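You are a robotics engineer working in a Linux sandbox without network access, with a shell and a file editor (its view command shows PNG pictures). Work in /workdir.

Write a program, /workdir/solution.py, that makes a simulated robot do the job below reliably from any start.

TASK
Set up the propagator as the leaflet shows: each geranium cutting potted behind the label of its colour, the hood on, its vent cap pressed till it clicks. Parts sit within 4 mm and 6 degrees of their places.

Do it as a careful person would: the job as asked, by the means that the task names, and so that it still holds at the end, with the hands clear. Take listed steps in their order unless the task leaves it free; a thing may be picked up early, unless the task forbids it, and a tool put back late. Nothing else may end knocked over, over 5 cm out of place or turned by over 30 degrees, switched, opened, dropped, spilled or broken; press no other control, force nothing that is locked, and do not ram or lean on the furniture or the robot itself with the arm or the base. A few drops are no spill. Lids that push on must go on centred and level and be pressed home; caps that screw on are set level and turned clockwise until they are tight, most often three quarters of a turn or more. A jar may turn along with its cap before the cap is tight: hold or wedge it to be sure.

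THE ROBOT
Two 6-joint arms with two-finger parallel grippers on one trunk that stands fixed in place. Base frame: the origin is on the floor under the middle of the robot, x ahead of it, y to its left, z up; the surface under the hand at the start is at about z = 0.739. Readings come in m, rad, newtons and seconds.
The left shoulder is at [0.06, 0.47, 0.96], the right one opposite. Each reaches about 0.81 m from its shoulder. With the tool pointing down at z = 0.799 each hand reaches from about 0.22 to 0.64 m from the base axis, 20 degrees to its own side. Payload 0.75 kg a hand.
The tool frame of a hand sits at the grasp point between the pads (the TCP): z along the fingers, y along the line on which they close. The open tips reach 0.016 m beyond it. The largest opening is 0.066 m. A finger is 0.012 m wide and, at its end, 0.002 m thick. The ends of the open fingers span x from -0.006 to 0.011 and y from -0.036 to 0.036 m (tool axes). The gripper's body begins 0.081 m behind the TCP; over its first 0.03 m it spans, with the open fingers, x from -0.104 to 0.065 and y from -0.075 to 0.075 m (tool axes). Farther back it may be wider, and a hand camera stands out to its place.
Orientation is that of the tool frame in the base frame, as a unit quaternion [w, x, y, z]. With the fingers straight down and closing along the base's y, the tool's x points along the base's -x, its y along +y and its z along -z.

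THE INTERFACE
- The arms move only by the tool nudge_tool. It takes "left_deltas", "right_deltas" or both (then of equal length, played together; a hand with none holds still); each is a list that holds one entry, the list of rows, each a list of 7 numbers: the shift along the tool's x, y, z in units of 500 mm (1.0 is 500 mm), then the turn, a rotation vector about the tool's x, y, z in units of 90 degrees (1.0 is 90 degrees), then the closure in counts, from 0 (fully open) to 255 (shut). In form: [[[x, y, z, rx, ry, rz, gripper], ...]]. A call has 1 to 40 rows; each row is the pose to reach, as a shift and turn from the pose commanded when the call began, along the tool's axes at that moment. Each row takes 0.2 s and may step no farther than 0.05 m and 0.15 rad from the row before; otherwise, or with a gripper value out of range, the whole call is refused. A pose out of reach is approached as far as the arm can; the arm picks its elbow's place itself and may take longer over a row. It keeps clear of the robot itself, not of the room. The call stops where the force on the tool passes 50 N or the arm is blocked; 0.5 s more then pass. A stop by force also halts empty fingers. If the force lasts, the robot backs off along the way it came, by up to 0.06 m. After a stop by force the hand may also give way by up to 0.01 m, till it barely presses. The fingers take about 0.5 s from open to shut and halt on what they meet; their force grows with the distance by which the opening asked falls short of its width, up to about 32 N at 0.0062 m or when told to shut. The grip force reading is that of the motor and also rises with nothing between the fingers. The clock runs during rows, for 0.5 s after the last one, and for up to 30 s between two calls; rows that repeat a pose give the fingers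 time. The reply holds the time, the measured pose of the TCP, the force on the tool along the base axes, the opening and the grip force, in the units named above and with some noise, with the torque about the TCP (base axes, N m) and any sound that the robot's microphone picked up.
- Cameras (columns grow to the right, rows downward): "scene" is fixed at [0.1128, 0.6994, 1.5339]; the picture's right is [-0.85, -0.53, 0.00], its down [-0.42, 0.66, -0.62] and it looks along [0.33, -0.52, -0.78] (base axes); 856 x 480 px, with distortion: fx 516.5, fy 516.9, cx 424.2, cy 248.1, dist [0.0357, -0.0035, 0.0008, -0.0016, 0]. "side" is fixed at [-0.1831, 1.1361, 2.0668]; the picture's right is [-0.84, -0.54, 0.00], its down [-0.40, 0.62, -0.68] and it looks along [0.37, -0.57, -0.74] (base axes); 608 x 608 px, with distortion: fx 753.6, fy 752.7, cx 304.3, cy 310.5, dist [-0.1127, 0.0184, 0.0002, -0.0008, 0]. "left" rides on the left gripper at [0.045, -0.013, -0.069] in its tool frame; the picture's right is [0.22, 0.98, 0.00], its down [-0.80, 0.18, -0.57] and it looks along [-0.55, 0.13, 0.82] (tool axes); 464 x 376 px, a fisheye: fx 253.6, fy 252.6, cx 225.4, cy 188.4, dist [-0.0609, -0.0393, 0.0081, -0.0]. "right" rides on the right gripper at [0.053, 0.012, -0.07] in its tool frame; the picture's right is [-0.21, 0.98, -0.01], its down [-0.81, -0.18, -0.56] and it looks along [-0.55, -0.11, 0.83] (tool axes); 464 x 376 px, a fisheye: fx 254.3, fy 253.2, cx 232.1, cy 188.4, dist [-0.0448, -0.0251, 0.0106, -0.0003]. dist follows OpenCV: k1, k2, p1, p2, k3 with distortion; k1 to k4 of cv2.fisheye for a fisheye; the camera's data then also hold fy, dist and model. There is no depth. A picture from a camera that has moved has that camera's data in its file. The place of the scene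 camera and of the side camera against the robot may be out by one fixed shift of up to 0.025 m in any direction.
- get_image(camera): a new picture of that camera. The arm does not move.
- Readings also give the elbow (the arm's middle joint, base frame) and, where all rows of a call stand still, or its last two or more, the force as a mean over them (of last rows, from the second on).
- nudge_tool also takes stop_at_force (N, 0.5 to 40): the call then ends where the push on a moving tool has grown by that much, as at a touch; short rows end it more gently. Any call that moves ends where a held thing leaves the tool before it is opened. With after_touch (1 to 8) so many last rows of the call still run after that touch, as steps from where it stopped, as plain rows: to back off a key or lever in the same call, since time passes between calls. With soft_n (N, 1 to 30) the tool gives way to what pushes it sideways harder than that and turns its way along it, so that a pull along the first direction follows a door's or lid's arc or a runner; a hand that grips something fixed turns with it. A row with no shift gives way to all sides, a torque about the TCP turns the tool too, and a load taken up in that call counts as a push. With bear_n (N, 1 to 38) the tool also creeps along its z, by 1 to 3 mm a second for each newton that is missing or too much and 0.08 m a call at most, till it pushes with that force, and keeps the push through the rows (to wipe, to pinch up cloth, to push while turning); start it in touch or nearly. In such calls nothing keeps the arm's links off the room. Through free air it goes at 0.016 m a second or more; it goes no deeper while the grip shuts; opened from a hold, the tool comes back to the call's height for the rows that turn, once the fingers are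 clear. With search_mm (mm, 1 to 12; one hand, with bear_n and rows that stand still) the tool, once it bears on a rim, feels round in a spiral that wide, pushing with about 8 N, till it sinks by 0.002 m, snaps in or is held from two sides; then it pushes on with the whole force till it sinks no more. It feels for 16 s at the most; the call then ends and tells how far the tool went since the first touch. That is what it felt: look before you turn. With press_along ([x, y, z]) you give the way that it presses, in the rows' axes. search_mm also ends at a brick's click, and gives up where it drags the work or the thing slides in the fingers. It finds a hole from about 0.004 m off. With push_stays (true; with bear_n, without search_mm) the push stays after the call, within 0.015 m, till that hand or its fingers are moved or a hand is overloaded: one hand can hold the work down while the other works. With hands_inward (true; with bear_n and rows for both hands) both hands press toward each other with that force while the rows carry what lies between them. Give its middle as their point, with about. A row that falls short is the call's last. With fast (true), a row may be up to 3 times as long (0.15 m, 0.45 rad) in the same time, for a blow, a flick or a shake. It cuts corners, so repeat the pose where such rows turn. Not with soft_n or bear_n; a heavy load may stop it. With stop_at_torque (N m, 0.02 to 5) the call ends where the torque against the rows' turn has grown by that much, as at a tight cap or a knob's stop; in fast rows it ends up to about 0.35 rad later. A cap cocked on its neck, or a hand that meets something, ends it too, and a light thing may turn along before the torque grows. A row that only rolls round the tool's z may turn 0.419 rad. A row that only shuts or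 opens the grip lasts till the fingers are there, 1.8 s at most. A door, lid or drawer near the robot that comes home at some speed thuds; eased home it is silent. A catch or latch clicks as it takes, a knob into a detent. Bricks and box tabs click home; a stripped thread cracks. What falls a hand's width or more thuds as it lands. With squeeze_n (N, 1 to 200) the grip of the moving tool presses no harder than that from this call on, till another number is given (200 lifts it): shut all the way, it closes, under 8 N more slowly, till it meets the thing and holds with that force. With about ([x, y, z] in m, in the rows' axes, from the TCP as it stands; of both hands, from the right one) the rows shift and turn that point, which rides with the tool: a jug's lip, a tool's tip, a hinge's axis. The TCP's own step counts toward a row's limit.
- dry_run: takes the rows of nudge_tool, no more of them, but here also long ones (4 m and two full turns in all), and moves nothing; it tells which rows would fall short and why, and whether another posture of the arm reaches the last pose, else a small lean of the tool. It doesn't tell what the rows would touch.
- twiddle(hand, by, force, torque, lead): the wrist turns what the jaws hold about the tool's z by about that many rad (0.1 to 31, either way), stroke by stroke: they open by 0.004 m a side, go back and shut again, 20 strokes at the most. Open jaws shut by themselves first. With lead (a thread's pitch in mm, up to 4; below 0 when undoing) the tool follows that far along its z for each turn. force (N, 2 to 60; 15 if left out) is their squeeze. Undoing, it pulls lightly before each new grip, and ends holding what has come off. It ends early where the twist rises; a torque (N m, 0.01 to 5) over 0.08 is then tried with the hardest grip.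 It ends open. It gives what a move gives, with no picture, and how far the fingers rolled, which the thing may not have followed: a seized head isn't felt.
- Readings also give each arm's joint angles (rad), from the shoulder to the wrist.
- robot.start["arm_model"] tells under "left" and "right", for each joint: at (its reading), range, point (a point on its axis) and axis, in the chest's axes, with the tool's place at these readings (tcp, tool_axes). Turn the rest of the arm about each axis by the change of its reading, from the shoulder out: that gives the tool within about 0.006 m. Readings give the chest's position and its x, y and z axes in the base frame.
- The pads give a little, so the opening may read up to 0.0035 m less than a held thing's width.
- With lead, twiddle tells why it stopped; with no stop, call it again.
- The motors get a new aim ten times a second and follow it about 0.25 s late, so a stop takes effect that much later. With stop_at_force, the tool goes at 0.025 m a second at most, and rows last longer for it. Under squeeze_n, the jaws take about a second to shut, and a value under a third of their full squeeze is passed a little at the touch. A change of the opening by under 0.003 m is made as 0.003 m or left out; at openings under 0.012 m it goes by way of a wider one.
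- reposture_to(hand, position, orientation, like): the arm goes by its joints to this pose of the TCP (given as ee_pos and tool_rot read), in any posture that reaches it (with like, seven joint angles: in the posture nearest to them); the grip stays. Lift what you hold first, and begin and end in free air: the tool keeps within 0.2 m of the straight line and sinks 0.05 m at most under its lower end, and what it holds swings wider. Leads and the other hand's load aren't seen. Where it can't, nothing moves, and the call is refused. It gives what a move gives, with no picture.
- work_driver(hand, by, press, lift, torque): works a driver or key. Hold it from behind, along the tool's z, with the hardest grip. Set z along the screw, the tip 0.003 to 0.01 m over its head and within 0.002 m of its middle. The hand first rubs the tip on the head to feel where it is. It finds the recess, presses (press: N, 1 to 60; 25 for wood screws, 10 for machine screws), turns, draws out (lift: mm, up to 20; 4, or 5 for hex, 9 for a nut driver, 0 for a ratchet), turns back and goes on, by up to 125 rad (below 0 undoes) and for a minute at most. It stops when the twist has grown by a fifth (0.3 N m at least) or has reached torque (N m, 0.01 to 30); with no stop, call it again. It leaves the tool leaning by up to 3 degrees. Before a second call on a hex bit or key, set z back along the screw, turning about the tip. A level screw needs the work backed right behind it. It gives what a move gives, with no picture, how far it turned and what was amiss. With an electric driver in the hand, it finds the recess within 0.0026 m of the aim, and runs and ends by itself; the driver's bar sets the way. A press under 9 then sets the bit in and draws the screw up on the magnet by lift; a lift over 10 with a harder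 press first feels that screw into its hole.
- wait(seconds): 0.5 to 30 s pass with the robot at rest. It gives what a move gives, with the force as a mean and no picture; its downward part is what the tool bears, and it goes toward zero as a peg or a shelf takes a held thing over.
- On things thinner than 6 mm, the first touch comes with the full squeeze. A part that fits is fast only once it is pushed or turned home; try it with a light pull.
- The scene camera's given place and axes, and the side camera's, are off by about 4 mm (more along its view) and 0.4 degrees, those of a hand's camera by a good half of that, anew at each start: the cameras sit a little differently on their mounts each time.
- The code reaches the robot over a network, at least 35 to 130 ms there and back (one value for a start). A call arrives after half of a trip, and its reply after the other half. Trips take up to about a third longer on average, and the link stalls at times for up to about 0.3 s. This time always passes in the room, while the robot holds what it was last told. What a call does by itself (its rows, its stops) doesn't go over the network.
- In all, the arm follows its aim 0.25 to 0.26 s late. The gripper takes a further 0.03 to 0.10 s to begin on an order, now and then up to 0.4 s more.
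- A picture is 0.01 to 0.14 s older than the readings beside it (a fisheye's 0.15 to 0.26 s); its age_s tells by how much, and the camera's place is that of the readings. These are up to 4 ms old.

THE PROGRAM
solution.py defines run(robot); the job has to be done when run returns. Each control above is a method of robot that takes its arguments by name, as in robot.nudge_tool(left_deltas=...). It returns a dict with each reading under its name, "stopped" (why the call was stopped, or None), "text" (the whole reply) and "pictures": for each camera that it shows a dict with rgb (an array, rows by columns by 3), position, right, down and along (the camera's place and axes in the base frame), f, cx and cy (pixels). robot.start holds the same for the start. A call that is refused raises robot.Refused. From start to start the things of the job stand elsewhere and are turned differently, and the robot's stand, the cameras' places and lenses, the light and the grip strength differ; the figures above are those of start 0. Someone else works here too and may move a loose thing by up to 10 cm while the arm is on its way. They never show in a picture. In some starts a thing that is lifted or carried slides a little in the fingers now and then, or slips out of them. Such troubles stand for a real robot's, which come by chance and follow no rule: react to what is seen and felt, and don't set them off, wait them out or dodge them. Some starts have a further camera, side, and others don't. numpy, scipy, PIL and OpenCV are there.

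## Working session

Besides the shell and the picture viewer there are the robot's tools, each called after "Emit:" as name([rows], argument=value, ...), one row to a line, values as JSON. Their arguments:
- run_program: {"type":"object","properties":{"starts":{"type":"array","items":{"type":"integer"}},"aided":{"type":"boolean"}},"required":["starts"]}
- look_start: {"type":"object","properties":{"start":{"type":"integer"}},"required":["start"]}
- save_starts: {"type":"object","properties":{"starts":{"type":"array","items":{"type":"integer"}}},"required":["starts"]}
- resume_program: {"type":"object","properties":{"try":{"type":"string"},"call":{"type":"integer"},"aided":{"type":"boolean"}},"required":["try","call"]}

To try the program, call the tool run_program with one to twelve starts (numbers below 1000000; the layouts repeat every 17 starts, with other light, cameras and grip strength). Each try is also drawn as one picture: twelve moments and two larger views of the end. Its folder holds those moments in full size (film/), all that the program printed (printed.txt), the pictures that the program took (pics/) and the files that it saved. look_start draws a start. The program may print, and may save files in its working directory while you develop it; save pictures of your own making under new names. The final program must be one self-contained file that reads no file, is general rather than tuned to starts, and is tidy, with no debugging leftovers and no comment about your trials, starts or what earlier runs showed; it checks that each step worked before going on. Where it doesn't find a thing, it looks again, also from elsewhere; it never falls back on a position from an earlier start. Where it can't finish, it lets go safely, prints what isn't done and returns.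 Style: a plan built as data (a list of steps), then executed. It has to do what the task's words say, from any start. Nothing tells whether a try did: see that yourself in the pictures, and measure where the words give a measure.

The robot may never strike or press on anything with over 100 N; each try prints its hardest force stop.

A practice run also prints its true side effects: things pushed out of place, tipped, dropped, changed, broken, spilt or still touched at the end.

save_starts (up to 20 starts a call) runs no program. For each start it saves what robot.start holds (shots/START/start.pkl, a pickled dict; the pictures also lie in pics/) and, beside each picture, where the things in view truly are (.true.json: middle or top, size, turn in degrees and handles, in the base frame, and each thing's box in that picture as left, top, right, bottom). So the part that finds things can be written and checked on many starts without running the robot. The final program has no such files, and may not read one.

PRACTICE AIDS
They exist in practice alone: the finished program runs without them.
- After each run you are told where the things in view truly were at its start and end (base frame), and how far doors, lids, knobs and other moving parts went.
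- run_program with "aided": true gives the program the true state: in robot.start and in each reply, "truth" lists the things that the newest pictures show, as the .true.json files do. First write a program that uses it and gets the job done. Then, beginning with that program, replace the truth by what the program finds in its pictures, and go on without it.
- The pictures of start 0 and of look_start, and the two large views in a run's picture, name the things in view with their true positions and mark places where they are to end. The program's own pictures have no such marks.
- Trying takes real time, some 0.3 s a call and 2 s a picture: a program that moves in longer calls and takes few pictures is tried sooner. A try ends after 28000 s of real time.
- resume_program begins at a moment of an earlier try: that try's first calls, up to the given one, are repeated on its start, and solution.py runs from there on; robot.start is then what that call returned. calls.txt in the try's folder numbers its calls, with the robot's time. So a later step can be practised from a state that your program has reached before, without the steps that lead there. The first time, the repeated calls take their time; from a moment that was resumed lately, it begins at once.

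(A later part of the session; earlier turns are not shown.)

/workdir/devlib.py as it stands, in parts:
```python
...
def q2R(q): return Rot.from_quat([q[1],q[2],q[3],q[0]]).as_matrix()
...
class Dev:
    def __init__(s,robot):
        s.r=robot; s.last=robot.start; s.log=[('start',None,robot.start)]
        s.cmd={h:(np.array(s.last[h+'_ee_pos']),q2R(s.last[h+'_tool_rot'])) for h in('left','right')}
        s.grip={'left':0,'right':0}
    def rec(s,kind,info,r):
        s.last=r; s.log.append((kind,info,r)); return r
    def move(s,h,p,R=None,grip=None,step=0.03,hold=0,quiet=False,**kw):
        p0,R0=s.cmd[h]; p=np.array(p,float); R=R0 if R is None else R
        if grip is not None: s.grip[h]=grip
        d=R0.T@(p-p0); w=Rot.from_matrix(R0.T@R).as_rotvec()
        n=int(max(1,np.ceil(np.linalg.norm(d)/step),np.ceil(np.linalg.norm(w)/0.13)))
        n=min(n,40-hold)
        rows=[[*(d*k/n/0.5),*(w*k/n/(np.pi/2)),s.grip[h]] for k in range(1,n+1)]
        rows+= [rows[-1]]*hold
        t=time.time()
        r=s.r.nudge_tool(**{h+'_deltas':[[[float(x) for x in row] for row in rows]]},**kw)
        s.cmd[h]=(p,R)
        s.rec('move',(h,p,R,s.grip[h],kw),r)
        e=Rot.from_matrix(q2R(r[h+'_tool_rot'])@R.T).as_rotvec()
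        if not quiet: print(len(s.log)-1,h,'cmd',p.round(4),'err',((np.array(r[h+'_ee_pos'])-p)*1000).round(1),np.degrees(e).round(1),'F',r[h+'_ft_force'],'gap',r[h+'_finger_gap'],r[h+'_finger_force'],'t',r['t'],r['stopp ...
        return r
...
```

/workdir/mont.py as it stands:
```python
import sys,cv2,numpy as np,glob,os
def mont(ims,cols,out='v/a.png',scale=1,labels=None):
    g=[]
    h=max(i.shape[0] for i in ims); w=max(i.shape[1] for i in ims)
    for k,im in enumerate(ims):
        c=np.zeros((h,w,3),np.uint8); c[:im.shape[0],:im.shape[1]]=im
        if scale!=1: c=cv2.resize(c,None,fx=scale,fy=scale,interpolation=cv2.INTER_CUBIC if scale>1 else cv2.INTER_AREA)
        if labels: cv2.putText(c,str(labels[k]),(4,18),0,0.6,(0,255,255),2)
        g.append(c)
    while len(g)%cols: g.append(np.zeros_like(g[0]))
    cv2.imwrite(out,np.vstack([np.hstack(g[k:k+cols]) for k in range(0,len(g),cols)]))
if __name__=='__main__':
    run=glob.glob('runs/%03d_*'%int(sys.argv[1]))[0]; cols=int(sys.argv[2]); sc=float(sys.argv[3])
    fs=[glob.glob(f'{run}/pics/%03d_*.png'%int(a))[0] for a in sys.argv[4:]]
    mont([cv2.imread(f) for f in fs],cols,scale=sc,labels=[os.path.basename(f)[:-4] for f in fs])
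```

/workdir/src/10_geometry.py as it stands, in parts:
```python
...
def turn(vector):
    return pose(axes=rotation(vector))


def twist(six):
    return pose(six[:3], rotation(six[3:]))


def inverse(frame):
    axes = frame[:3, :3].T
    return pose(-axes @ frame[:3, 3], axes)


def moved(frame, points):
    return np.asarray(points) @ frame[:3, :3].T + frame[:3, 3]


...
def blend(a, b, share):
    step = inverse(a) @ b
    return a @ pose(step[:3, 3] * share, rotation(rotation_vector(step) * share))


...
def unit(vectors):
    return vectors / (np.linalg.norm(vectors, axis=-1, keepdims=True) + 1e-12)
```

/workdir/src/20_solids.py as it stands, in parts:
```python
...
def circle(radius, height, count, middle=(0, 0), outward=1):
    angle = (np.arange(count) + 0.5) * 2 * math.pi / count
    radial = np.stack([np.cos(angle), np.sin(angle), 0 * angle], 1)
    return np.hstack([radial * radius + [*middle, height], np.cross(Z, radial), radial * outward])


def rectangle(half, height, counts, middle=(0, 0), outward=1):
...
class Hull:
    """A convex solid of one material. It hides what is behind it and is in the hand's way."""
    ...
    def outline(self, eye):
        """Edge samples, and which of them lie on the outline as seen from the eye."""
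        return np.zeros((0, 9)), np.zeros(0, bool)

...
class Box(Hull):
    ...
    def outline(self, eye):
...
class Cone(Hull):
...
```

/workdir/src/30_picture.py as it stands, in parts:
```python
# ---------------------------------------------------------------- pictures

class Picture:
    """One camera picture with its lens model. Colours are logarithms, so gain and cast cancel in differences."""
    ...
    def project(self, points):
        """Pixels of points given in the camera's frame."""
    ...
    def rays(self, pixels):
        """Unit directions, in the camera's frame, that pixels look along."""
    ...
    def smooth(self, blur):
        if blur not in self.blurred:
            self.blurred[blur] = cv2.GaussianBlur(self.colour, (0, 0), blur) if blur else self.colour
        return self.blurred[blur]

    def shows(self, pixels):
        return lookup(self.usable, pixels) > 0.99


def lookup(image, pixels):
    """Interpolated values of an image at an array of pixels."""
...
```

```bash
cd /workdir; cat > src/25_kit.py <<'E'
@dataclass
class Shape:
    """A thing's form in mm, its origin in the middle of its foot."""
    solids: list
    marks: list = field(default_factory=list)  # (samples, material inside, material outside) on upper faces

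    def __post_init__(self):
        self.corners = np.vstack([solid.corners for solid in self.solids])
        self.middle = (self.corners.min(0) + self.corners.max(0)) / 2
        self.radius = np.linalg.norm(self.corners - self.middle, axis=1).max()


COLOURS = {
    "table": (125, 130, 130), "grid": (138, 148, 150), "shade": (100, 105, 105), "slot": (55, 58, 58),
    "green": (25, 48, 32), "mat": (80, 78, 74), "clay": (140, 76, 56), "hollow": (80, 42, 30),
    "soil": (42, 36, 32), "leaf": (50, 90, 45), "red": (150, 30, 35), "white": (190, 190, 175),
    "pink": (190, 90, 140), "purple": (85, 45, 140), "yellow": (210, 175, 55), "wood": (100, 80, 58),
    "hand": (42, 45, 52), "clear": (140, 160, 168),
}
TINTS = {name: np.log(np.array(rgb) + 16.0) for name, rgb in COLOURS.items()}


def frame_of(material, outer, inner, heights, counts):
    """Four boxes round a rectangle."""
    boxes = []
    for side in (-1, 1):
        boxes.append(Box(material, (-outer[0], outer[0]), (side * inner[1], side * outer[1]), heights,
                         (counts[0], 0, counts[2])))
        boxes.append(Box(material, (side * inner[0], side * outer[0]), (-outer[1], outer[1]), heights,
                         (0, counts[1], 0)))
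    return boxes


def base_shape(lx=146, ly=59, top=45.5, lip=37, wx=142, wy=55, ix=138, iy=51, floor=5, foot=0, ledge=133, lz0=17, lz1=22):
    return Shape([*frame_of("green", (lx, ly), (lx - 2.5, ly - 2.5), (lip, top), (30, 14, 0)),
                  *frame_of("green", (wx, wy), (ix, iy), (floor, 39), (30, 14, 3)),
                  *frame_of("green", (wx, wy), (ix, iy), (foot, floor - 1), (30, 14, 0)),
                  *(Box("green", (side * ledge, side * ix), (-iy, iy), (lz0, lz1), (0, 12, 0)) for side in (-1, 1)),
                  Box("mat", (-ix, ix), (-iy, iy), (1, floor))])


def grid_shape(hx=136.3, hy=49.3, top=7.9, pitch=66, hole_y=12, r=22.5, slot_y=-35, sx=10, sy=2.5):
    marks = [(rectangle((hx, hy), top, (30, 14)), "grid", "shade")]
    for x in pitch * (np.arange(4) - 1.5):
        marks.append((circle(r, top, 20, (x, hole_y), -1), "grid", "shade"))
        marks.append((rectangle((sx, sy), top, (4, 1), (x, slot_y), -1), "grid", "slot"))
    return Shape([Box("grid", (-hx, hx), (-hy, hy), (0, top))], marks)


def pot_shape(r=27.5, top=50.3, rim=42, r1=25, r0=18, ri=23):
    return Shape([Cone("clay", (r0, r1), (0, rim), (20, 5)), Cone("clay", (r, r), (rim, top), (32, 1))],
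                 [(circle(ri, top, 24, outward=-1), "clay", "hollow")])


def cap_shape(r=15.5, top=17.4, under=8, r0=10):
    return Shape([Cone("yellow", (r0, r0), (0, under), (16, 1)), Cone("yellow", (r, r), (under, top), (28, 2))])


def label_shape(colour, hx=8.7, hy=1.5, top=60):
    return Shape([Box(colour, (-hx, hx), (-hy, hy), (0, top), (4, 1, 12))])


def cutting_shape(colour, r0=14, r1=18, plug=36, fr=10, fz=86, ft=5, top=97):
    return Shape([Cone("soil", (r0, r1), (0, plug), (24, 6)), Cone("leaf", (3, 3), (plug, fz)),
                  Cone("leaf", (14, 24), (50, 70)), Cone(colour, (fr, ft), (fz, top), (14, 2))])


def hood_shape(hx=141.8, hy=54.8, band=4, ix=138.5, iy=51.5, tx=141, ty=54, roof=95, gx=22, gy=6, top=111.2, vx=92, vy=0, vr=11, vo=14, vz=98):
    return Shape([*frame_of("green", (hx, hy), (ix, iy), (0, band), (24, 12, 0)),
                  Box("clear", (-tx, tx), (-ty, ty), (band, roof), (20, 10, 6)),
                  Box("green", (-gx, gx), (-gy, gy), (roof, top), (10, 4, 3))],
                 [(circle(vr, vz, 20, (vx, vy), -1), "clear", "shade")])


E
cat > src/40_world.py <<'E'
# ---------------------------------------------------------------- what the robot believes

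class Belief:
    """One Gaussian over all that is uncertain: calibration, table height, kit size and every pose."""

    def __init__(self):
        self.mean = np.zeros(0)
        self.cov = np.zeros((0, 0))

    def add(self, spread, mean=0.0):
        index = len(self.mean) + np.arange(len(spread))
        self.mean = np.pad(self.mean, (0, len(spread)))
        self.cov = np.pad(self.cov, (0, len(spread)))
        self.reset(index, spread, mean)
        return index

    def reset(self, index, spread, mean=0.0):
        self.mean[index] = mean
        self.cov[index, :] = self.cov[:, index] = 0
        self.loosen(index, spread)

    def loosen(self, index, spread):
        self.cov[index, index] += np.square(spread)

    def root(self, index):
        """A matrix that turns independent unit deviations into deviations of these entries."""
        block = self.cov[np.ix_(index, index)]
        size = np.sqrt(np.abs(np.diag(block))) + 1e-9
        values, vectors = np.linalg.eigh(block / size / size[:, None])
        return size[:, None] * vectors * np.sqrt(np.maximum(values, 0))


def spread(shift, tilt):
    """Standard deviations of a pose from mm and degrees (one number each, or one an axis)."""
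    return np.r_[np.ones(3) * shift * MM, np.ones(3) * tilt * DEG]


class Frame:
    """A pose that depends on some entries (index) of the belief."""

    def __init__(self, belief, index, at):
        self.belief, self.index, self.at = belief, index, at

    @property
    def pose(self):
        return self.at(self.belief.mean)


def slopes(function, state, index):
    """A function's value and its derivatives by some entries of the state."""
    value, changes = function(state), []
    for entry in index:
        nudged = state.copy()
        nudged[entry] += 1e-6
        changes.append((function(nudged) - value) / 1e-6)
    return value, np.array(changes)


class Thing:
    """A shape that rides on a parent: the table, another thing or a hand."""

    def __init__(self, world, name, shape, scaled=True):
        self.world, self.belief = world, world.belief
        self.name, self.shape, self.scaled = name, shape, scaled
        self.own = self.belief.add(np.zeros(6))
        self.parent = None
        self.local = np.eye(4)

    def put(self, parent, local, uncertainty):
        """Place the thing on a parent. On another thing, local is given for a kit of the nominal size."""
        self.parent, self.local = parent, local
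        self.belief.reset(self.own, uncertainty)

    @property
    def index(self):
        return np.unique(np.r_[self.parent.index, self.own, self.world.size_index])

    def at(self, state):
        local = self.local.copy()
        if isinstance(self.parent, Thing):
            local[:3, 3] *= state[self.world.size_index]
        return self.parent.at(state) @ local @ twist(state[self.own])

    def model_at(self, state):
        """From the shape's mm to the base frame."""
        model = self.at(state)
        model[:3, :3] *= MM * (state[self.world.size_index] if self.scaled else 1)
        return model

    @property
    def pose(self):
        return self.at(self.belief.mean)

    @property
    def model(self):
        return self.model_at(self.belief.mean)

    @property
    def middle(self):
        return moved(self.model, self.shape.middle)


E
cat > src/45_fitting.py <<'E'
# ---------------------------------------------------------------- fitting shapes to pictures

def edge_samples(shape, eye):
    """All edge samples of a shape: rows, whether they face the eye, tint inside, tint outside (nan: what's behind)."""
    rows, shown, inside, outside = [], [], [], []
    groups = [(*solid.outline(eye), solid.material, None) for solid in shape.solids]
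    groups += [(samples, samples[:, 2] < eye[2], inner, outer) for samples, inner, outer in shape.marks]
    for samples, facing, inner, outer in groups:
        rows.append(samples)
        shown.append(facing)
        inside.append(np.tile(TINTS[inner], (len(samples), 1)))
        outside.append(np.tile(TINTS[outer] if outer else [np.nan] * 3, (len(samples), 1)))
    return np.vstack(rows), np.concatenate(shown), np.vstack(inside), np.vstack(outside)


def first_hits(placed, eye, rays, margin=0.0):
    """Distance to the first opaque solid along each ray, and its tint. placed: (shape, model matrix) pairs."""
    distance = np.full(len(rays), np.inf)
    tint = np.tile(TINTS["table"], (len(rays), 1))
    for shape, model in placed:
        back = np.linalg.inv(model)
        local_eye, local_rays = moved(back, eye), rays @ back[:3, :3].T
        miss = np.linalg.norm(np.cross(shape.middle - local_eye, unit(local_rays)), axis=1)
        near = np.flatnonzero(miss < shape.radius + margin)
        for solid in shape.solids if len(near) else ():
            if solid.material != "clear":
                entry = solid.entry(local_eye, local_rays[near], margin)
                nearer = entry < distance[near]
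                distance[near[nearer]] = entry[nearer]
                tint[near[nearer]] = TINTS[solid.material]
    return distance, tint


class Edges:
    """The edges of a shape that should show in a picture, with the colour step expected across each."""

    def __init__(self, picture, camera, shape, model, others):
        eye, seen_from = camera[:3, 3], inverse(camera) @ model
        rows, shown, inside, outside = edge_samples(shape, moved(np.linalg.inv(model), eye))
        pixels = picture.project(moved(seen_from, rows[:, :3]))
        numbers = np.flatnonzero(shown & picture.shows(pixels))
        rows, inside, outside, pixels = rows[numbers], inside[numbers], outside[numbers], pixels[numbers]
        points = rows[:, :3]
        along = picture.project(moved(seen_from, points + 0.2 * rows[:, 3:6])) - pixels
        outward = picture.project(moved(seen_from, points + 0.2 * rows[:, 6:])) - pixels
        normals = unit(along)[:, ::-1] * [1, -1]
        normals *= np.sign((normals * outward).sum(1))[:, None]
        distance = np.linalg.norm(moved(model, points) - eye, axis=1)

        beside = picture.rays(pixels + 1.5 * normals) @ camera[:3, :3].T
        behind, tint = first_hits([(shape, model), *others], eye, beside)
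        is_mark = ~np.isnan(outside[:, 0])
        step = inside - np.where(is_mark[:, None], outside, tint)
        blend_of = unit(step - 0.7 * step.mean(1, keepdims=True))
        strength = (blend_of * step).sum(1)
        cover = first_hits(others, eye, unit(moved(model, points) - eye), margin=2.0)[0]
        keep = (strength > 0.15) & (cover > distance - 4 * MM) & (is_mark | (behind > distance - 3 * MM))

        self.picture, self.numbers = picture, numbers[keep]
        self.points, self.pixels, self.normals = points[keep], pixels[keep], normals[keep]
        self.blend, self.strength, self.distance = blend_of[keep], strength[keep], distance[keep]
        crowd = np.linalg.norm(self.pixels[:, None] - self.pixels, axis=2) < 3
        self.share = 1 / np.maximum(1, (crowd & (self.normals @ self.normals.T > 0.5)).sum(1))

    def agreement(self, pixels, blur, some=slice(None)):
        """How well the picture shows these edges at each set of pixels: 1 at best."""
        reach = self.normals[some] * max(1.2, 1.2 * blur)
        image = self.picture.smooth(blur)
        step = ((lookup(image, pixels - reach) - lookup(image, pixels + reach)) * self.blend[some]).sum(-1)
        return np.tanh(2.5 * np.maximum(step / self.strength[some], -0.05)) @ self.share[some] / self.share[some].sum()

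    def locate(self, pixels, reach):
        """Where the picture has each edge, near these pixels, and how clear it is there (0: not found)."""
        offsets = np.arange(-reach - 1.5, reach + 1.75, 0.5)
        line = pixels[:, None] + offsets[:, None] * self.normals[:, None]
        along = (self.normals[:, ::-1] * [1, -1])[:, None]
        colours = sum(lookup(self.picture.colour, line + side * along) for side in (-1, 0, 1)) / 3
        profile = (colours * self.blend[:, None]).sum(2)
        step = (profile[:, :-4] - profile[:, 4:]) / self.strength[:, None]
        before, here, after = step[:, :-2], step[:, 1:-1], step[:, 2:]
        offsets = offsets[3:-3]
        peaks = np.where((here >= before) & (here > after), here, 0)
        best = (np.minimum(peaks, 0.8) * np.exp(-0.5 * (offsets / reach) ** 2)).argmax(1)
        before, here, after, peak = (values[np.arange(len(best)), best] for values in (before, here, after, peaks))
        shift = offsets[best] + np.clip(0.25 * (before - after) / np.minimum(before - 2 * here + after, -1e-9), -1, 1)
        return pixels + shift[:, None] * self.normals, np.where(peak > 0.12, np.minimum(peak / 0.35, 1), 0)


class Fit:
    """Pulls a copy of the belief toward the edges that some things show in one picture."""

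    def __init__(self, world, picture, things):
        self.world, self.belief, self.picture = world, world.belief, picture
        self.camera = world.cameras[picture.name]
        self.state = self.belief.mean.copy()
        self.things = list(things)
        self.support = {}
        self._sample()

    def _sample(self):
        camera = self.camera.at(self.state)
        placed = {thing: (thing.shape, thing.model_at(self.state)) for thing in self.world.placed()}
        self.edges = {}
        for thing in self.things:
            others = [entry for other, entry in placed.items() if other is not thing]
            edges = Edges(self.picture, camera, *placed[thing], others + self.world.screens(self.picture.name))
            if edges.share.sum() >= 5:
                self.edges[thing] = edges
        self.index = np.unique(np.concatenate([self.camera.index, *(thing.index for thing in self.edges)]))

    def _project(self):
        """For each thing: the pixels of its edges, and their derivatives by the entries in index."""
        view, view_slopes = slopes(lambda state: inverse(self.camera.at(state)), self.state, self.camera.index)
        for thing, edges in self.edges.items():
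            model, model_slopes = slopes(thing.model_at, self.state, thing.index)
            change = np.zeros((len(self.index), 4, 4))
            change[np.searchsorted(self.index, self.camera.index)] += view_slopes @ model
            change[np.searchsorted(self.index, thing.index)] += view @ model_slopes
            points = moved(view @ model, edges.points)
            pixels = self.picture.project(points)
            lens = np.stack([self.picture.project(points + 1e-6 * axis) - pixels for axis in (X, Y, Z)], 2) / 1e-6
            shifts = np.einsum("kij,nj->nik", change[:, :3], np.c_[edges.points, np.ones(len(points))])
            yield edges, pixels, lens @ shifts

    def search(self):
        """Try many of the poses that the belief allows, and narrow down on those that suit the picture."""
        if not self.edges:
            return self
        parts = list(self._project())
        root = self.belief.root(self.index)
        stride = 1 + sum(len(pixels) for _, pixels, _ in parts) // 300
        some = slice(None, None, stride)
        sway = np.vstack([jacobian[some].reshape(-1, len(root)) for _, _, jacobian in parts]) @ root
        _, sizes, modes = np.linalg.svd(sway / math.sqrt(len(sway) / 2), full_matrices=False)
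        if sizes[0] < 1.2:
            return self
        count = min(7, (sizes > 0.5).sum())
        sizes, modes = sizes[:count], root @ modes[:count].T
        weights = np.sqrt([edges.share.sum() for edges, _, _ in parts])
        dice = np.random.default_rng(0)
        draws, width = 1.3 * dice.standard_normal((int(np.clip(sizes[0] ** 2 * 20, 300, 3000)), count)), 0.4
        for _ in range(7):
            blur = min((0, 1, 2, 3), key=lambda level: abs(level - 0.5 * width * sizes[0]))
            merit = sum(weight * edges.agreement(pixels[some] + np.moveaxis(jacobian[some] @ modes @ draws.T, 2, 0),
                                                 blur, some)
                        for weight, (edges, pixels, jacobian) in zip(weights, parts)) / weights.sum()
            best = draws[np.argsort(0.003 * (draws ** 2).sum(1) - merit)[:12]]
            steps = np.minimum(0.5, 0.6 * width * sizes[0] / sizes) * dice.standard_normal((240, count))
            draws, width = np.vstack([best, np.repeat(best, 20, 0) + steps]), width * 0.65
        self.state[self.index] += modes @ best[0]
        self._sample()
        return self

    def refine(self, reaches=(4, 2.5, 2)):
        """An iterated Kalman update on the nearest edges. Sets support: the share of each thing's edges found."""
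        if not self.edges:
            return self
        prior = self.belief.cov[np.ix_(self.index, self.index)]
        for reach in reaches:
            begun = (self.state - self.belief.mean)[self.index]
            rows = []
            for edges, pixels, jacobian in self._project():
                edges.found, clarity = edges.locate(pixels, reach)
                slope = np.einsum("ni,nik->nk", edges.normals, jacobian)
                rows.append((edges, slope, ((edges.found - pixels) * edges.normals).sum(1) + slope @ begun, clarity))
            change = begun
            for tolerance in (reach, reach / 2, 1.0, 0.8):
                self.information, pull = np.zeros_like(prior), np.zeros(len(prior))
                for edges, slope, miss, clarity in rows:
                    edges.weight = clarity * edges.share / (1 + ((miss - slope @ change) / tolerance) ** 2) ** 2
                    information, gradient = self._evidence(edges, slope, miss)
                    self.information += information
                    pull += gradient
                self.gain = np.linalg.inv(np.eye(len(prior)) + self.information @ prior)
                change = prior @ self.gain @ pull
            self.state = self.belief.mean + self.belief.cov[:, self.index] @ self.gain @ pull
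        self.surprise = math.sqrt(max(0.0, change @ self.gain @ pull))
        for thing, (edges, slope, miss, clarity) in zip(self.edges, rows):
            allowed = 1.1 + 0.5 * MM * self.picture.focal[0] / edges.distance
            self.support[thing] = edges.share @ ((clarity > 0) & (abs(miss - slope @ change) < allowed)) / edges.share.sum()
        return self

    def _evidence(self, edges, slope, miss):
        """Normal equations of one thing's edges, allowing for a common shift and swelling of its outline."""
        weight = edges.weight / 0.45 ** 2
        common = np.c_[edges.normals, np.ones(len(miss))]
        slack = 0.15 + 0.12 * MM * self.picture.focal[0] / edges.distance.mean()
        both = np.c_[slope, miss]
        coupling = common.T * weight @ both
        inner = common.T * weight @ common + np.diag(1 / np.array([slack, slack, 0.35]) ** 2)
        normal = both.T * weight @ both - coupling.T @ np.linalg.solve(inner, coupling)
        return normal[:-1, :-1], normal[:-1, -1]

    def accept(self):
        columns = self.belief.cov[:, self.index]
        shrink = columns @ self.gain @ self.information @ columns.T
        self.belief.cov -= (shrink + shrink.T) / 2
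        self.belief.mean = self.state


E
cat > off.py <<'E'
import pickle,json,sys,glob,time,os
os.environ.setdefault('OMP_NUM_THREADS','1'); os.environ.setdefault('OPENBLAS_NUM_THREADS','1')
for f in sorted(glob.glob('/workdir/src/*.py')): exec(compile(open(f).read(),f,'exec'))
from mont import mont
np.set_printoptions(precision=3,suppress=True,linewidth=200)
def footT(t):
    T=turn(Z*t['yaw']*DEG); T[:3,3]=[*t['centre'][:2],t['foot_top_z'][0]]; return T
def draw(fit,z=2,found=False):
    im=cv2.resize(fit.picture.rgb[:,:,::-1],None,fx=z,fy=z,interpolation=cv2.INTER_CUBIC)
    im=(255*(im/255.)**0.8).astype(np.uint8)
    for e,px,_ in fit._project():
        w=getattr(e,'weight',e.share)/e.share
        for p,ww in zip(px,w): cv2.circle(im,tuple(int(round(v)) for v in ((p+.5)*z-.5)*8),9,(0,255,0) if ww>0.25 else (0,0,255),-1,cv2.LINE_AA,3)
    return im
E
cat > cal1.py <<'E'
from off import *
class W0:
    def __init__(s,z,sc):
        s.belief=b=Belief(); s.size_index=b.add([0.0],sc)[0]; i=b.add([0.],z); s.table=Frame(b,i,lambda x:pose(Z*x[i[0]])); s.things=[]; s.cameras={}
        s.ci=b.add(np.zeros(6)); s.scr=[]
    def placed(s): return s.things
    def screens(s,n): return s.scr
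    def cam(s,name,T,sp):
        s.belief.reset(s.ci,sp); s.cameras[name]=Frame(s.belief,s.ci,lambda x:T@twist(x[s.ci]))
def shape_of(n):
    c=n.split()[0]
    return (base_shape,()) if 'base' in n else (grid_shape,()) if 'grid' in n else (pot_shape,()) if 'clay' in n else (cap_shape,()) if 'cap' in n else (hood_shape,()) if 'hood' in n else (label_shape,(c,)) if 'label' in n else (cutting_shape,(c,))
FING=Shape([Hull('hand',[(x,s*(33+y),z) for x,y,z in [(-7,0,17),(7,0,17),(-7,3,17),(7,3,17),(-15,0,-70),(15,0,-70),(-15,40,-60),(15,40,-60),(15,35,-30),(-15,35,-30)]]) for s in(-1,1)])
def world_of(truth):
    b=[t for t in truth if 'base' in t['name']][0]
    sc=np.mean([[t['size'][0]/v for t in truth if k in t['name']][0] for k,v in(('base',.292),('grid',.27256),('hood',.28354))])
    z=np.mean([[t['centre'][2]-h*sc/2,t['foot_top_z'][0],t['foot_top_z'][1]-h*sc] for t in truth for k,h in(('base',.04546),('grid',.00787),('hood',.11117),('cap',.01744),('red ger',.09766)) if k in t['name']])
    w=W0(z,sc)
    for t in truth:
        f,a=shape_of(t['name']); th=Thing(w,t['name'],f(*a)); th.maker=(f,a); T=footT(t); T[2,3]=0.0055 if 'label' in t['name'] else 0
        th.put(w.table,T,spread([3,3,0],0) if 'cutting' in t['name'] else spread([.3,.3,0],[0,0,.3])); w.things.append(th)
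    return w
if __name__=='__main__':
  from devlib import q2R
  out={}
  for run in sys.argv[1:]:
    L=pickle.load(open(f'runs/{run}/log.pkl','rb')); w=world_of(L[0][2]['truth']); ims=[]; rec=[]
    rd=L[0][2]; cmd={}; prev={}
    for i,(k,info,r) in enumerate(L):
        if k!='pic':
            if k=='move': cmd[info[0]]=info[1:3]; prev[info[0]]=rd
            rd=r; continue
        pic=Picture(info,r['pictures'][info]); t=time.time()
        hand=info in('left','right')
        if hand and rd[info+'_finger_gap']<0.06: continue
        w.scr=[(FING,pose(rd[info+'_ee_pos'],q2R(rd[info+'_tool_rot'])*MM))] if hand else []
        w.cam(info,pic.told,spread(5,2.5) if hand else spread(14,0.4))
        f=Fit(w,pic,[t for t in w.things if any(k in t.name for k in('base','grid','clay','cap'))]).search().refine((6,4,3))
        if not f.edges: continue
        f.things=w.things; f._sample(); f.refine((4,3,2))
        C=f.camera.at(f.state); sup=sum(f.support[t]*f.edges[t].share.sum() for t in f.edges)/sum(e.share.sum() for e in f.edges.values())
        if i<14: print(i,info,(C[:3,3]-pic.told[:3,3])*1000,pic.told[:3,:3]@f.state[w.ci[3:]]/DEG,'%.2f'%sup,'%.2f'%(time.time()-t))
        ims.append(draw(f)); sl=lambda r:{k:v for k,v in r.items() if k not in('pictures','truth')}
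        rec.append(dict(i=i,cam=info,C=C,told=pic.told,sup=sup,rd=sl(rd),cmd=cmd.get(info),scr=[m for _,m in w.scr]))
    print(run,np.array([r['sup'] for r in rec]).round(2))
    pickle.dump(rec,open(f'cal_{run}.pkl','wb'))
    mont([ims[k] for k in(3,5,8,45 if len(ims)>45 else 20)],2)
E
python3 cal1.py 003_start15
```

```text
3 scene [  1.285   0.473 -23.254] [ 0.256 -0.169  0.205] 0.77 0.29
4 side [ -2.265   2.495 -14.572] [ 0.047 -0.441 -0.059] 0.78 0.27
6 left [-2.786 -0.174 -0.637] [-2.201  0.882  4.388] 0.68 0.20
8 left [ 0.765 -1.91  -0.473] [-1.041  0.735  4.939] 0.72 0.20
10 left [-0.067 -3.474 -0.905] [-2.168  0.879  5.011] 0.81 0.21
12 left [-5.173 -0.058  0.278] [-0.829  0.053  4.858] 0.72 0.16
003_start15 [0.77 0.78 0.68 0.72 0.81 0.72 0.81 0.71 0.74 0.8  0.63 0.73 0.71 0.84 0.69 0.79 0.67 0.77 0.58 0.82 0.79 0.73 0.73 0.8  0.68 0.69 0.79 0.82 0.71 0.67 0.8  0.63 0.74 0.81 0.73 0.75 0.88 0.76 0.81
 0.66 0.76 0.75 0.77 0.76 0.78 0.76 0.75 0.78 0.8  0.72 0.75 0.73 0.73 0.76 0.74 0.71 0.74 0.72 0.77 0.83 0.68 0.7 ]
```

View /workdir/v/a.png

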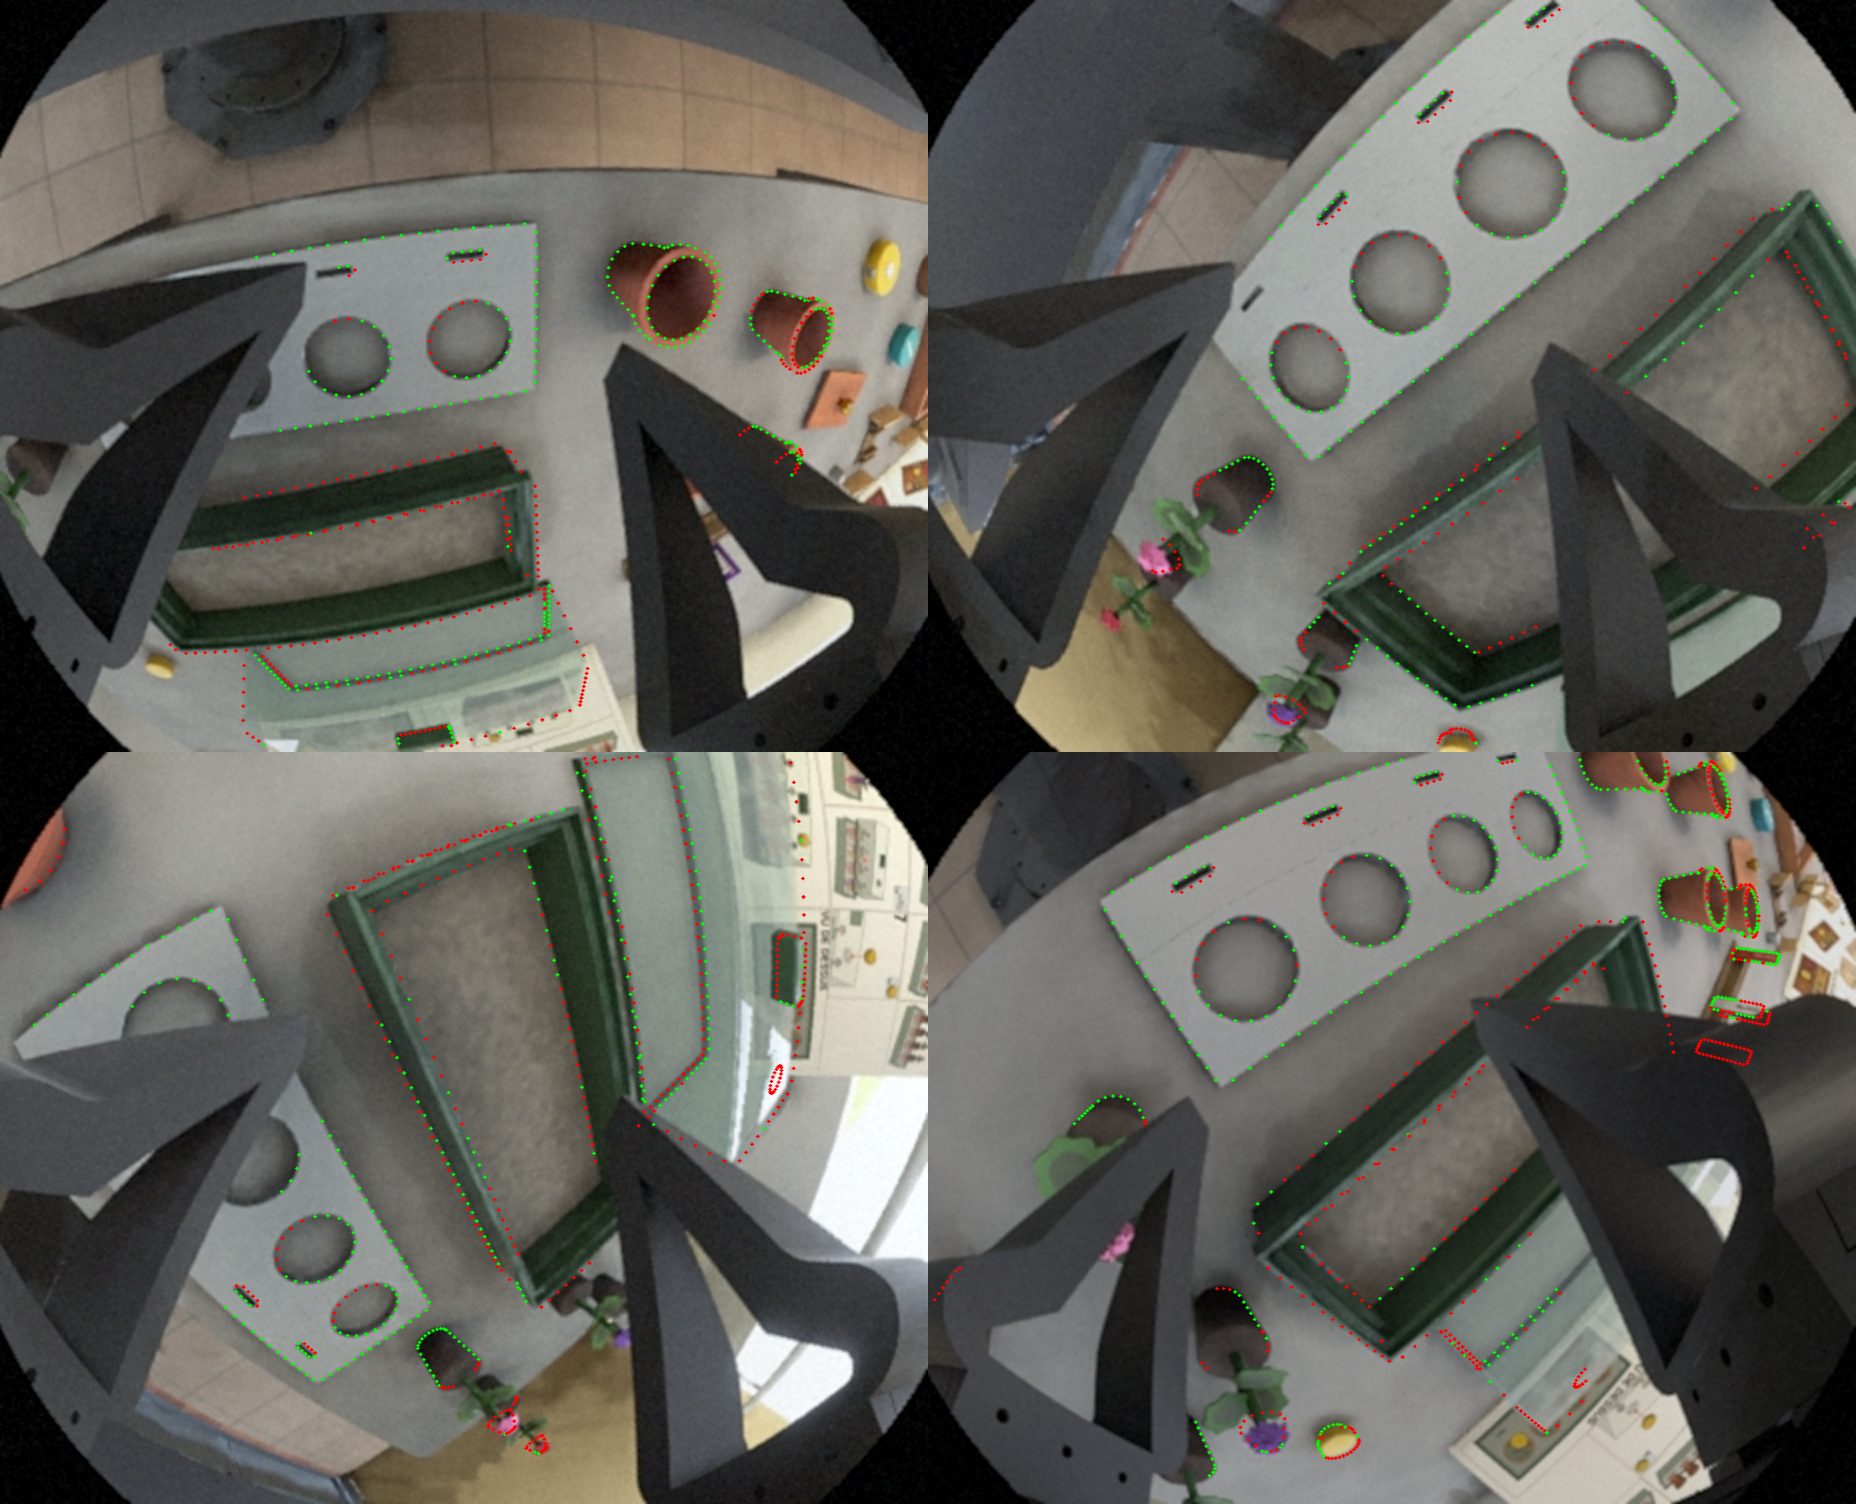

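```bash
cd /workdir
cat > ba.py <<'E'
from cal1 import *
import inspect
runs=sys.argv[1:]
makers=[base_shape,grid_shape,pot_shape,cap_shape,label_shape,cutting_shape,hood_shape]
SP={f.__name__:{k:float(p.default) for k,p in inspect.signature(f).parameters.items() if p.default is not inspect._empty} for f in makers}
SP0={k:dict(v) for k,v in SP.items()}
if os.path.exists('sp.pkl'):
    for k,v in pickle.load(open('sp.pkl','rb')).items(): SP[k].update({a:b for a,b in v.items() if a in SP[k]})
keys=[(f,k) for f in SP for k in SP[f]]
D=[]
for run in runs:
    L=pickle.load(open(f'runs/{run}/log.pkl','rb')); w=world_of(L[0][2]['truth']); rec=[r for r in pickle.load(open(f'cal_{run}.pkl','rb')) if r['sup']>0.5]
    for r in rec: r['data']=L[r['i']][2]['pictures'][r['cam']]
    w.sd=np.sqrt(np.diag(w.belief.cov)).copy(); w.sd[0]=0.0007; w.sd[1]=0.00015; w.m0=w.belief.mean.copy(); w.belief.cov[:]=0
    if 'mean' in rec[0]: w.belief.mean=rec[0]['mean']
    D.append((run,w,rec)); del L
for it,reach in enumerate([5,4,4,3,3,2.5,2.5,2] if not os.path.exists('sp.pkl') else [3,2.5,2,2]):
    nS=len(keys); off=[]; n=nS
    for run,w,rec in D: off.append(n); n+=len(w.m0)+6*len(rec)+4
    H=np.zeros((n,n)); g=np.zeros(n); stat={}
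    for j,(f,k) in enumerate(keys): H[j,j]+=1/4.**2; g[j]+=(SP0[f][k]-SP[f][k])/8.**2
    cache={}
    def get(f,a):
        if (f,a) not in cache:
            p=SP[f.__name__]; cache[f,a]=(f(*a,**p),[(keys.index((f.__name__,k)),f(*a,**{**p,k:p[k]+.01})) for k in p])
        return cache[f,a]
    for o,(run,w,rec) in zip(off,D):
        m=len(w.m0); pr=1/np.maximum(w.sd,1e-7)**2; H[o+np.arange(m),o+np.arange(m)]+=pr; g[o:o+m]+=pr*(w.m0-w.belief.mean)
        for t in w.things: t.shape=get(*t.maker)[0]
        for ri,r in enumerate(rec):
            pic=Picture(r['cam'],r['data']); w.cam(r['cam'],r['C'],spread(0,0)); w.scr=[(FING,x) for x in r['scr']]
            f=Fit(w,pic,w.things); ci=o+m+6*ri+np.arange(6); H[ci,ci]+=1/spread(20,5)**2; r['H']=np.zeros((6,6))
            di=o+m+6*len(rec)+['left','right','scene','side'].index(r['cam']); H[di,di]+=1
            for t,(e,px,J) in zip(f.edges,f._project()):
                found,cl=e.locate(px,reach); miss=((found-px)*e.normals).sum(1); A=np.einsum('ni,nik->nk',e.normals,J)
                cols=o+f.index; cpos=np.searchsorted(f.index,w.ci); cols[cpos]=ci
                M=inverse(r['C'])@t.model; eye=np.linalg.inv(M)[:3,3]; ex=[];ec=[]
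                for j,sh in get(*t.maker)[1]:
                    ex.append(((pic.project(moved(M,edge_samples(sh,eye)[0][e.numbers,:3]))-px)*e.normals).sum(1)/.01); ec.append(j)
                ex.append(e.blend.sum(1)*e.strength/1.7); ec.append(di)
                wt=cl*e.share/(1+(miss/(reach/2.5))**2)**2/0.5**2*(0.2 if 'cutting' in t.name else 1)
                r['H']+=A[:,cpos].T*wt@A[:,cpos]
                A=np.c_[A,np.array(ex).T]; cols=np.r_[cols,ec]
                H[np.ix_(cols,cols)]+=A.T*wt@A; g[cols]+=A.T@(wt*miss)
                stat.setdefault(t.maker[0].__name__,[]).append(np.where(cl>0,np.abs(miss),9))
    H[np.arange(n),np.arange(n)]+=1e-3
    s=1/np.sqrt(np.diag(H)); Ci=np.linalg.inv(H*s*s[:,None])*s*s[:,None]; dx=Ci@g
    for j,(f,k) in enumerate(keys): SP[f][k]+=dx[j]
    for o,(run,w,rec) in zip(off,D):
        m=len(w.m0); w.belief.mean+=dx[o:o+m]
        for ri,r in enumerate(rec): r['C']=r['C']@twist(dx[o+m+6*ri:o+m+6*ri+6])
        w.dil=dx[o+m+6*len(rec):o+m+6*len(rec)+4]
    print(it,{k[:-6]:(round(float(np.median(np.concatenate(v))),2),round(float((np.concatenate(v)<1).mean()),2)) for k,v in stat.items()},flush=True)
for f in SP: print(f,', '.join('%s=%.1f'%(k,v)+('?' if Ci[keys.index((f,k)),keys.index((f,k))]>.25 else '') for k,v in SP[f].items()))
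pickle.dump(SP,open('sp.pkl','wb'))
for run,w,rec in D:
    print(run,w.belief.mean[:2]*1000,w.m0[:2]*1000,w.dil)
    for r in rec: del r['data']
    rec[0]['mean']=w.belief.mean
    pickle.dump(rec,open(f'cal_{run}.pkl','wb'))
E
(python3 cal1.py 003_start2 | tail -2) & python3 cal1.py 003_start14 002_start0 | grep -A1 start; wait; time python3 ba.py 003_start15 003_start2 003_start14 002_start0
```

```text
003_start2 [0.8  0.86 0.76 0.78 0.9  0.74 0.67 0.67 0.84 0.76 0.79 0.75 0.78 0.87 0.81 0.79 0.88 0.9  0.72 0.79 0.7  0.88 0.79 0.69 0.75 0.72 0.81 0.89 0.81 0.8  0.83 0.8  0.7  0.69 0.73 0.82 0.71 0.84 0.67
 0.77 0.72 0.74 0.88 0.83 0.74 0.69 0.88 0.75 0.8  0.56 0.77 0.73 0.83 0.69 0.73 0.73 0.82 0.76 0.83 0.71 0.77 0.65]
003_start14 [0.82 0.75 0.79 0.73 0.66 0.86 0.66 0.67 0.7  0.81 0.8  0.71 0.69 0.81 0.82 0.78 0.78 0.74 0.81 0.7  0.76 0.84 0.79 0.71 0.78 0.85 0.78 0.66 0.78 0.73 0.67 0.65 0.77 0.79 0.85 0.75 0.65 0.77 0.74
 0.69 0.82 0.74 0.68 0.7  0.71 0.75 0.83 0.75 0.77 0.78 0.74 0.77 0.79 0.71 0.85 0.7  0.68 0.72 0.74 0.79 0.72 0.76]
--
002_start0 [0.68 0.77 0.69 0.61 0.85 0.7  0.56 0.44 0.63 0.73 0.75 0.8  0.91 0.84 0.78 0.67 0.54 0.66 0.79 0.88 0.74 0.8  0.76 0.89 0.97 0.93 0.92 0.97 0.87 0.78 0.88 0.72]
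0 {'base': (1.53, 0.29), 'grid': (0.43, 0.83), 'pot': (0.57, 0.71), 'cutting': (1.21, 0.43), 'label': (0.69, 0.65), 'hood': (0.98, 0.5), 'cap': (0.64, 0.68)}
1 {'base': (0.76, 0.6), 'grid': (0.16, 0.98), 'pot': (0.5, 0.76), 'cutting': (0.64, 0.69), 'label': (0.55, 0.69), 'hood': (0.49, 0.67), 'cap': (0.44, 0.77)}
2 {'base': (0.58, 0.66), 'grid': (0.14, 0.99), 'pot': (0.47, 0.76), 'cutting': (0.48, 0.8), 'label': (0.53, 0.7), 'hood': (0.43, 0.69), 'cap': (0.43, 0.79)}
3 {'base': (0.55, 0.67), 'grid': (0.13, 0.99), 'pot': (0.45, 0.77), 'cutting': (0.45, 0.82), 'label': (0.52, 0.7), 'hood': (0.42, 0.7), 'cap': (0.4, 0.81)}
4 {'base': (0.53, 0.67), 'grid': (0.13, 0.99), 'pot': (0.42, 0.77), 'cutting': (0.43, 0.84), 'label': (0.51, 0.7), 'hood': (0.4, 0.7), 'cap': (0.41, 0.8)}
5 {'base': (0.52, 0.68), 'grid': (0.12, 0.99), 'pot': (0.41, 0.78), 'cutting': (0.43, 0.84), 'label': (0.51, 0.7), 'hood': (0.39, 0.7), 'cap': (0.41, 0.81)}
6 {'base': (0.51, 0.67), 'grid': (0.12, 0.99), 'pot': (0.4, 0.77), 'cutting': (0.42, 0.84), 'label': (0.5, 0.7), 'hood': (0.38, 0.7), 'cap': (0.4, 0.81)}
7 {'base': (0.51, 0.67), 'grid': (0.12, 0.99), 'pot': (0.39, 0.78), 'cutting': (0.42, 0.84), 'label': (0.5, 0.7), 'hood': (0.38, 0.7), 'cap': (0.4, 0.81)}
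base_shape lx=144.7, ly=57.7, top=44.0, lip=34.4, wx=141.7, wy=55.4, ix=134.1, iy=52.6, floor=5.7, foot=4.6, ledge=131.8, lz0=9.1, lz1=29.1
grid_shape hx=136.5, hy=49.5, top=8.0, pitch=65.7, hole_y=11.7, r=23.2, slot_y=-35.7, sx=9.0, sy=1.8
pot_shape r=27.5, top=51.0, rim=43.6, r1=25.5, r0=17.8, ri=22.6
cap_shape r=15.3, top=17.1, under=9.0, r0=8.0
label_shape hx=8.0, hy=1.4, top=59.3
cutting_shape r0=13.9, r1=19.2, plug=39.4, fr=9.9, fz=93.5, ft=6.7, top=99.2
hood_shape hx=141.0, hy=53.9, band=7.2, ix=139.8, iy=53.2, tx=140.9, ty=53.4, roof=93.3, gx=22.9, gy=6.2, top=111.2, vx=87.5, vy=1.1, vr=9.7, vo=14.0?, vz=93.6
003_start15 [998.52 745.61] [998.68 745.61] [0.067 0.047 0.056 0.063]
003_start2 [962.159 732.131] [963.36  732.131] [ 0.026  0.048  0.012 -0.04 ]
003_start14 [1012.533  741.98 ] [1011.699  741.98 ] [ 0.076  0.054 -0.035  0.064]
002_start0 [982.273 739.071] [982.203 739.071] [0.074 0.117 0.008 0.   ]
real	4m4.060s
user	4m2.650s
sys	0m0.529s
```

```bash
cd /workdir; cat > carve.py <<'E'
from cal1 import *
SP=pickle.load(open('sp.pkl','rb'))
K=8
def grid2(a0,a1,z0,z1): return np.meshgrid(np.arange(a0,a1,.25),np.arange(z1,z0,-.25))
views={'base_y':('base',(42,64,-3,50)),'base_x':('base',(126,150,-3,50)),'pot':('clay',(10,32,-3,55)),'cap':('cap',(0,20,-3,22)),'cut':('cutting',(0,28,-3,102)),'lab':('label',(-12,12,-3,63))}
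can={k:np.zeros((int((v[1][3]-v[1][2])*12),int((v[1][1]-v[1][0])*12)),np.float32) for k,v in views.items()}
for run in sys.argv[1:]:
    L=pickle.load(open(f'runs/{run}/log.pkl','rb')); w=world_of(L[0][2]['truth']); rec=pickle.load(open(f'cal_{run}.pkl','rb')); w.belief.mean=rec[0]['mean']
    for t in w.things: t.shape=t.maker[0](*t.maker[1],**SP[t.maker[0].__name__])
    for r in rec:
        if r['cam'] in('scene','side'): continue
        pic=Picture(r['cam'],L[r['i']][2]['pictures'][r['cam']]); w.cam(r['cam'],r['C'],spread(0,0)); w.scr=[(FING,x) for x in r['scr']]
        f=Fit(w,pic,w.things)
        for t,e in f.edges.items():
            fo,cl=e.locate(e.pixels,4); ok=(cl>0.9)&(e.distance<(0.45 if 'label' in t.name or 'cap' in t.name else 0.33))
            M=np.linalg.inv(t.model)@r['C']; eye=M[:3,3]; ray=unit(pic.rays(fo)@M[:3,:3].T)
            tang=edge_samples(t.shape,eye)[0][e.numbers,3:6]
            for P,d,tg in zip(e.points[ok],ray[ok],tang[ok]):
                pts=eye+d*(((P-eye)@d)+np.linspace(-40,40,41))[:,None]
                for k,(nm,(a0,a1,z0,z1)) in views.items():
                    if nm not in t.name: continue
                    if k=='base_y' and abs(tg[0])<.9 or k=='base_x' and abs(tg[1])<.9: continue
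                    if k=='lab':
                        if abs(d[1])<0.5: continue
                        p=eye+d*((P[1]-eye[1])/d[1]); pts=np.array([p,p+[0,0,.3]]); a=pts[:,0]
                    else: a=abs(pts[:,1]) if k=='base_y' else abs(pts[:,0]) if k=='base_x' else np.hypot(pts[:,0],pts[:,1])
                    if k!='lab' and np.random.rand()>0.4: continue
                    im=np.zeros(can[k].shape,np.uint8); cv2.polylines(im,[(np.c_[a-a0,z1-pts[:,2]]*12).astype(np.int32)],False,1); can[k]+=im
out=[]
for k,(nm,(a0,a1,z0,z1)) in views.items():
    im=cv2.cvtColor((255*np.clip(can[k]/max(1,np.percentile(can[k],99)),0,1)**.7).astype(np.uint8),8)
    for a in range(a0,a1):
        for z in range(z0,z1):
            if a%5==0 and z%5==0: cv2.circle(im,((a-a0)*12,(z1-z)*12),2,(0,0,255),-1)
        if a%5==0: cv2.putText(im,str(a),((a-a0)*12-8,12),0,.45,(0,255,255))
    for z in range(0,z1,10): cv2.putText(im,str(z),(0,(z1-z)*12+4),0,.45,(0,255,255))
    if k=='cut': im=cv2.resize(im,None,fx=.625,fy=.625,interpolation=cv2.INTER_AREA)
    out.append(np.pad(im,((0,800-len(im)),(0,8),(0,0)),constant_values=60))
cv2.imwrite('v/a.png',np.hstack(out))
E
time python3 carve.py 003_start15 003_start2 003_start14 002_start0
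```

```text
real	0m17.128s
user	0m16.753s
sys	0m0.275s
```

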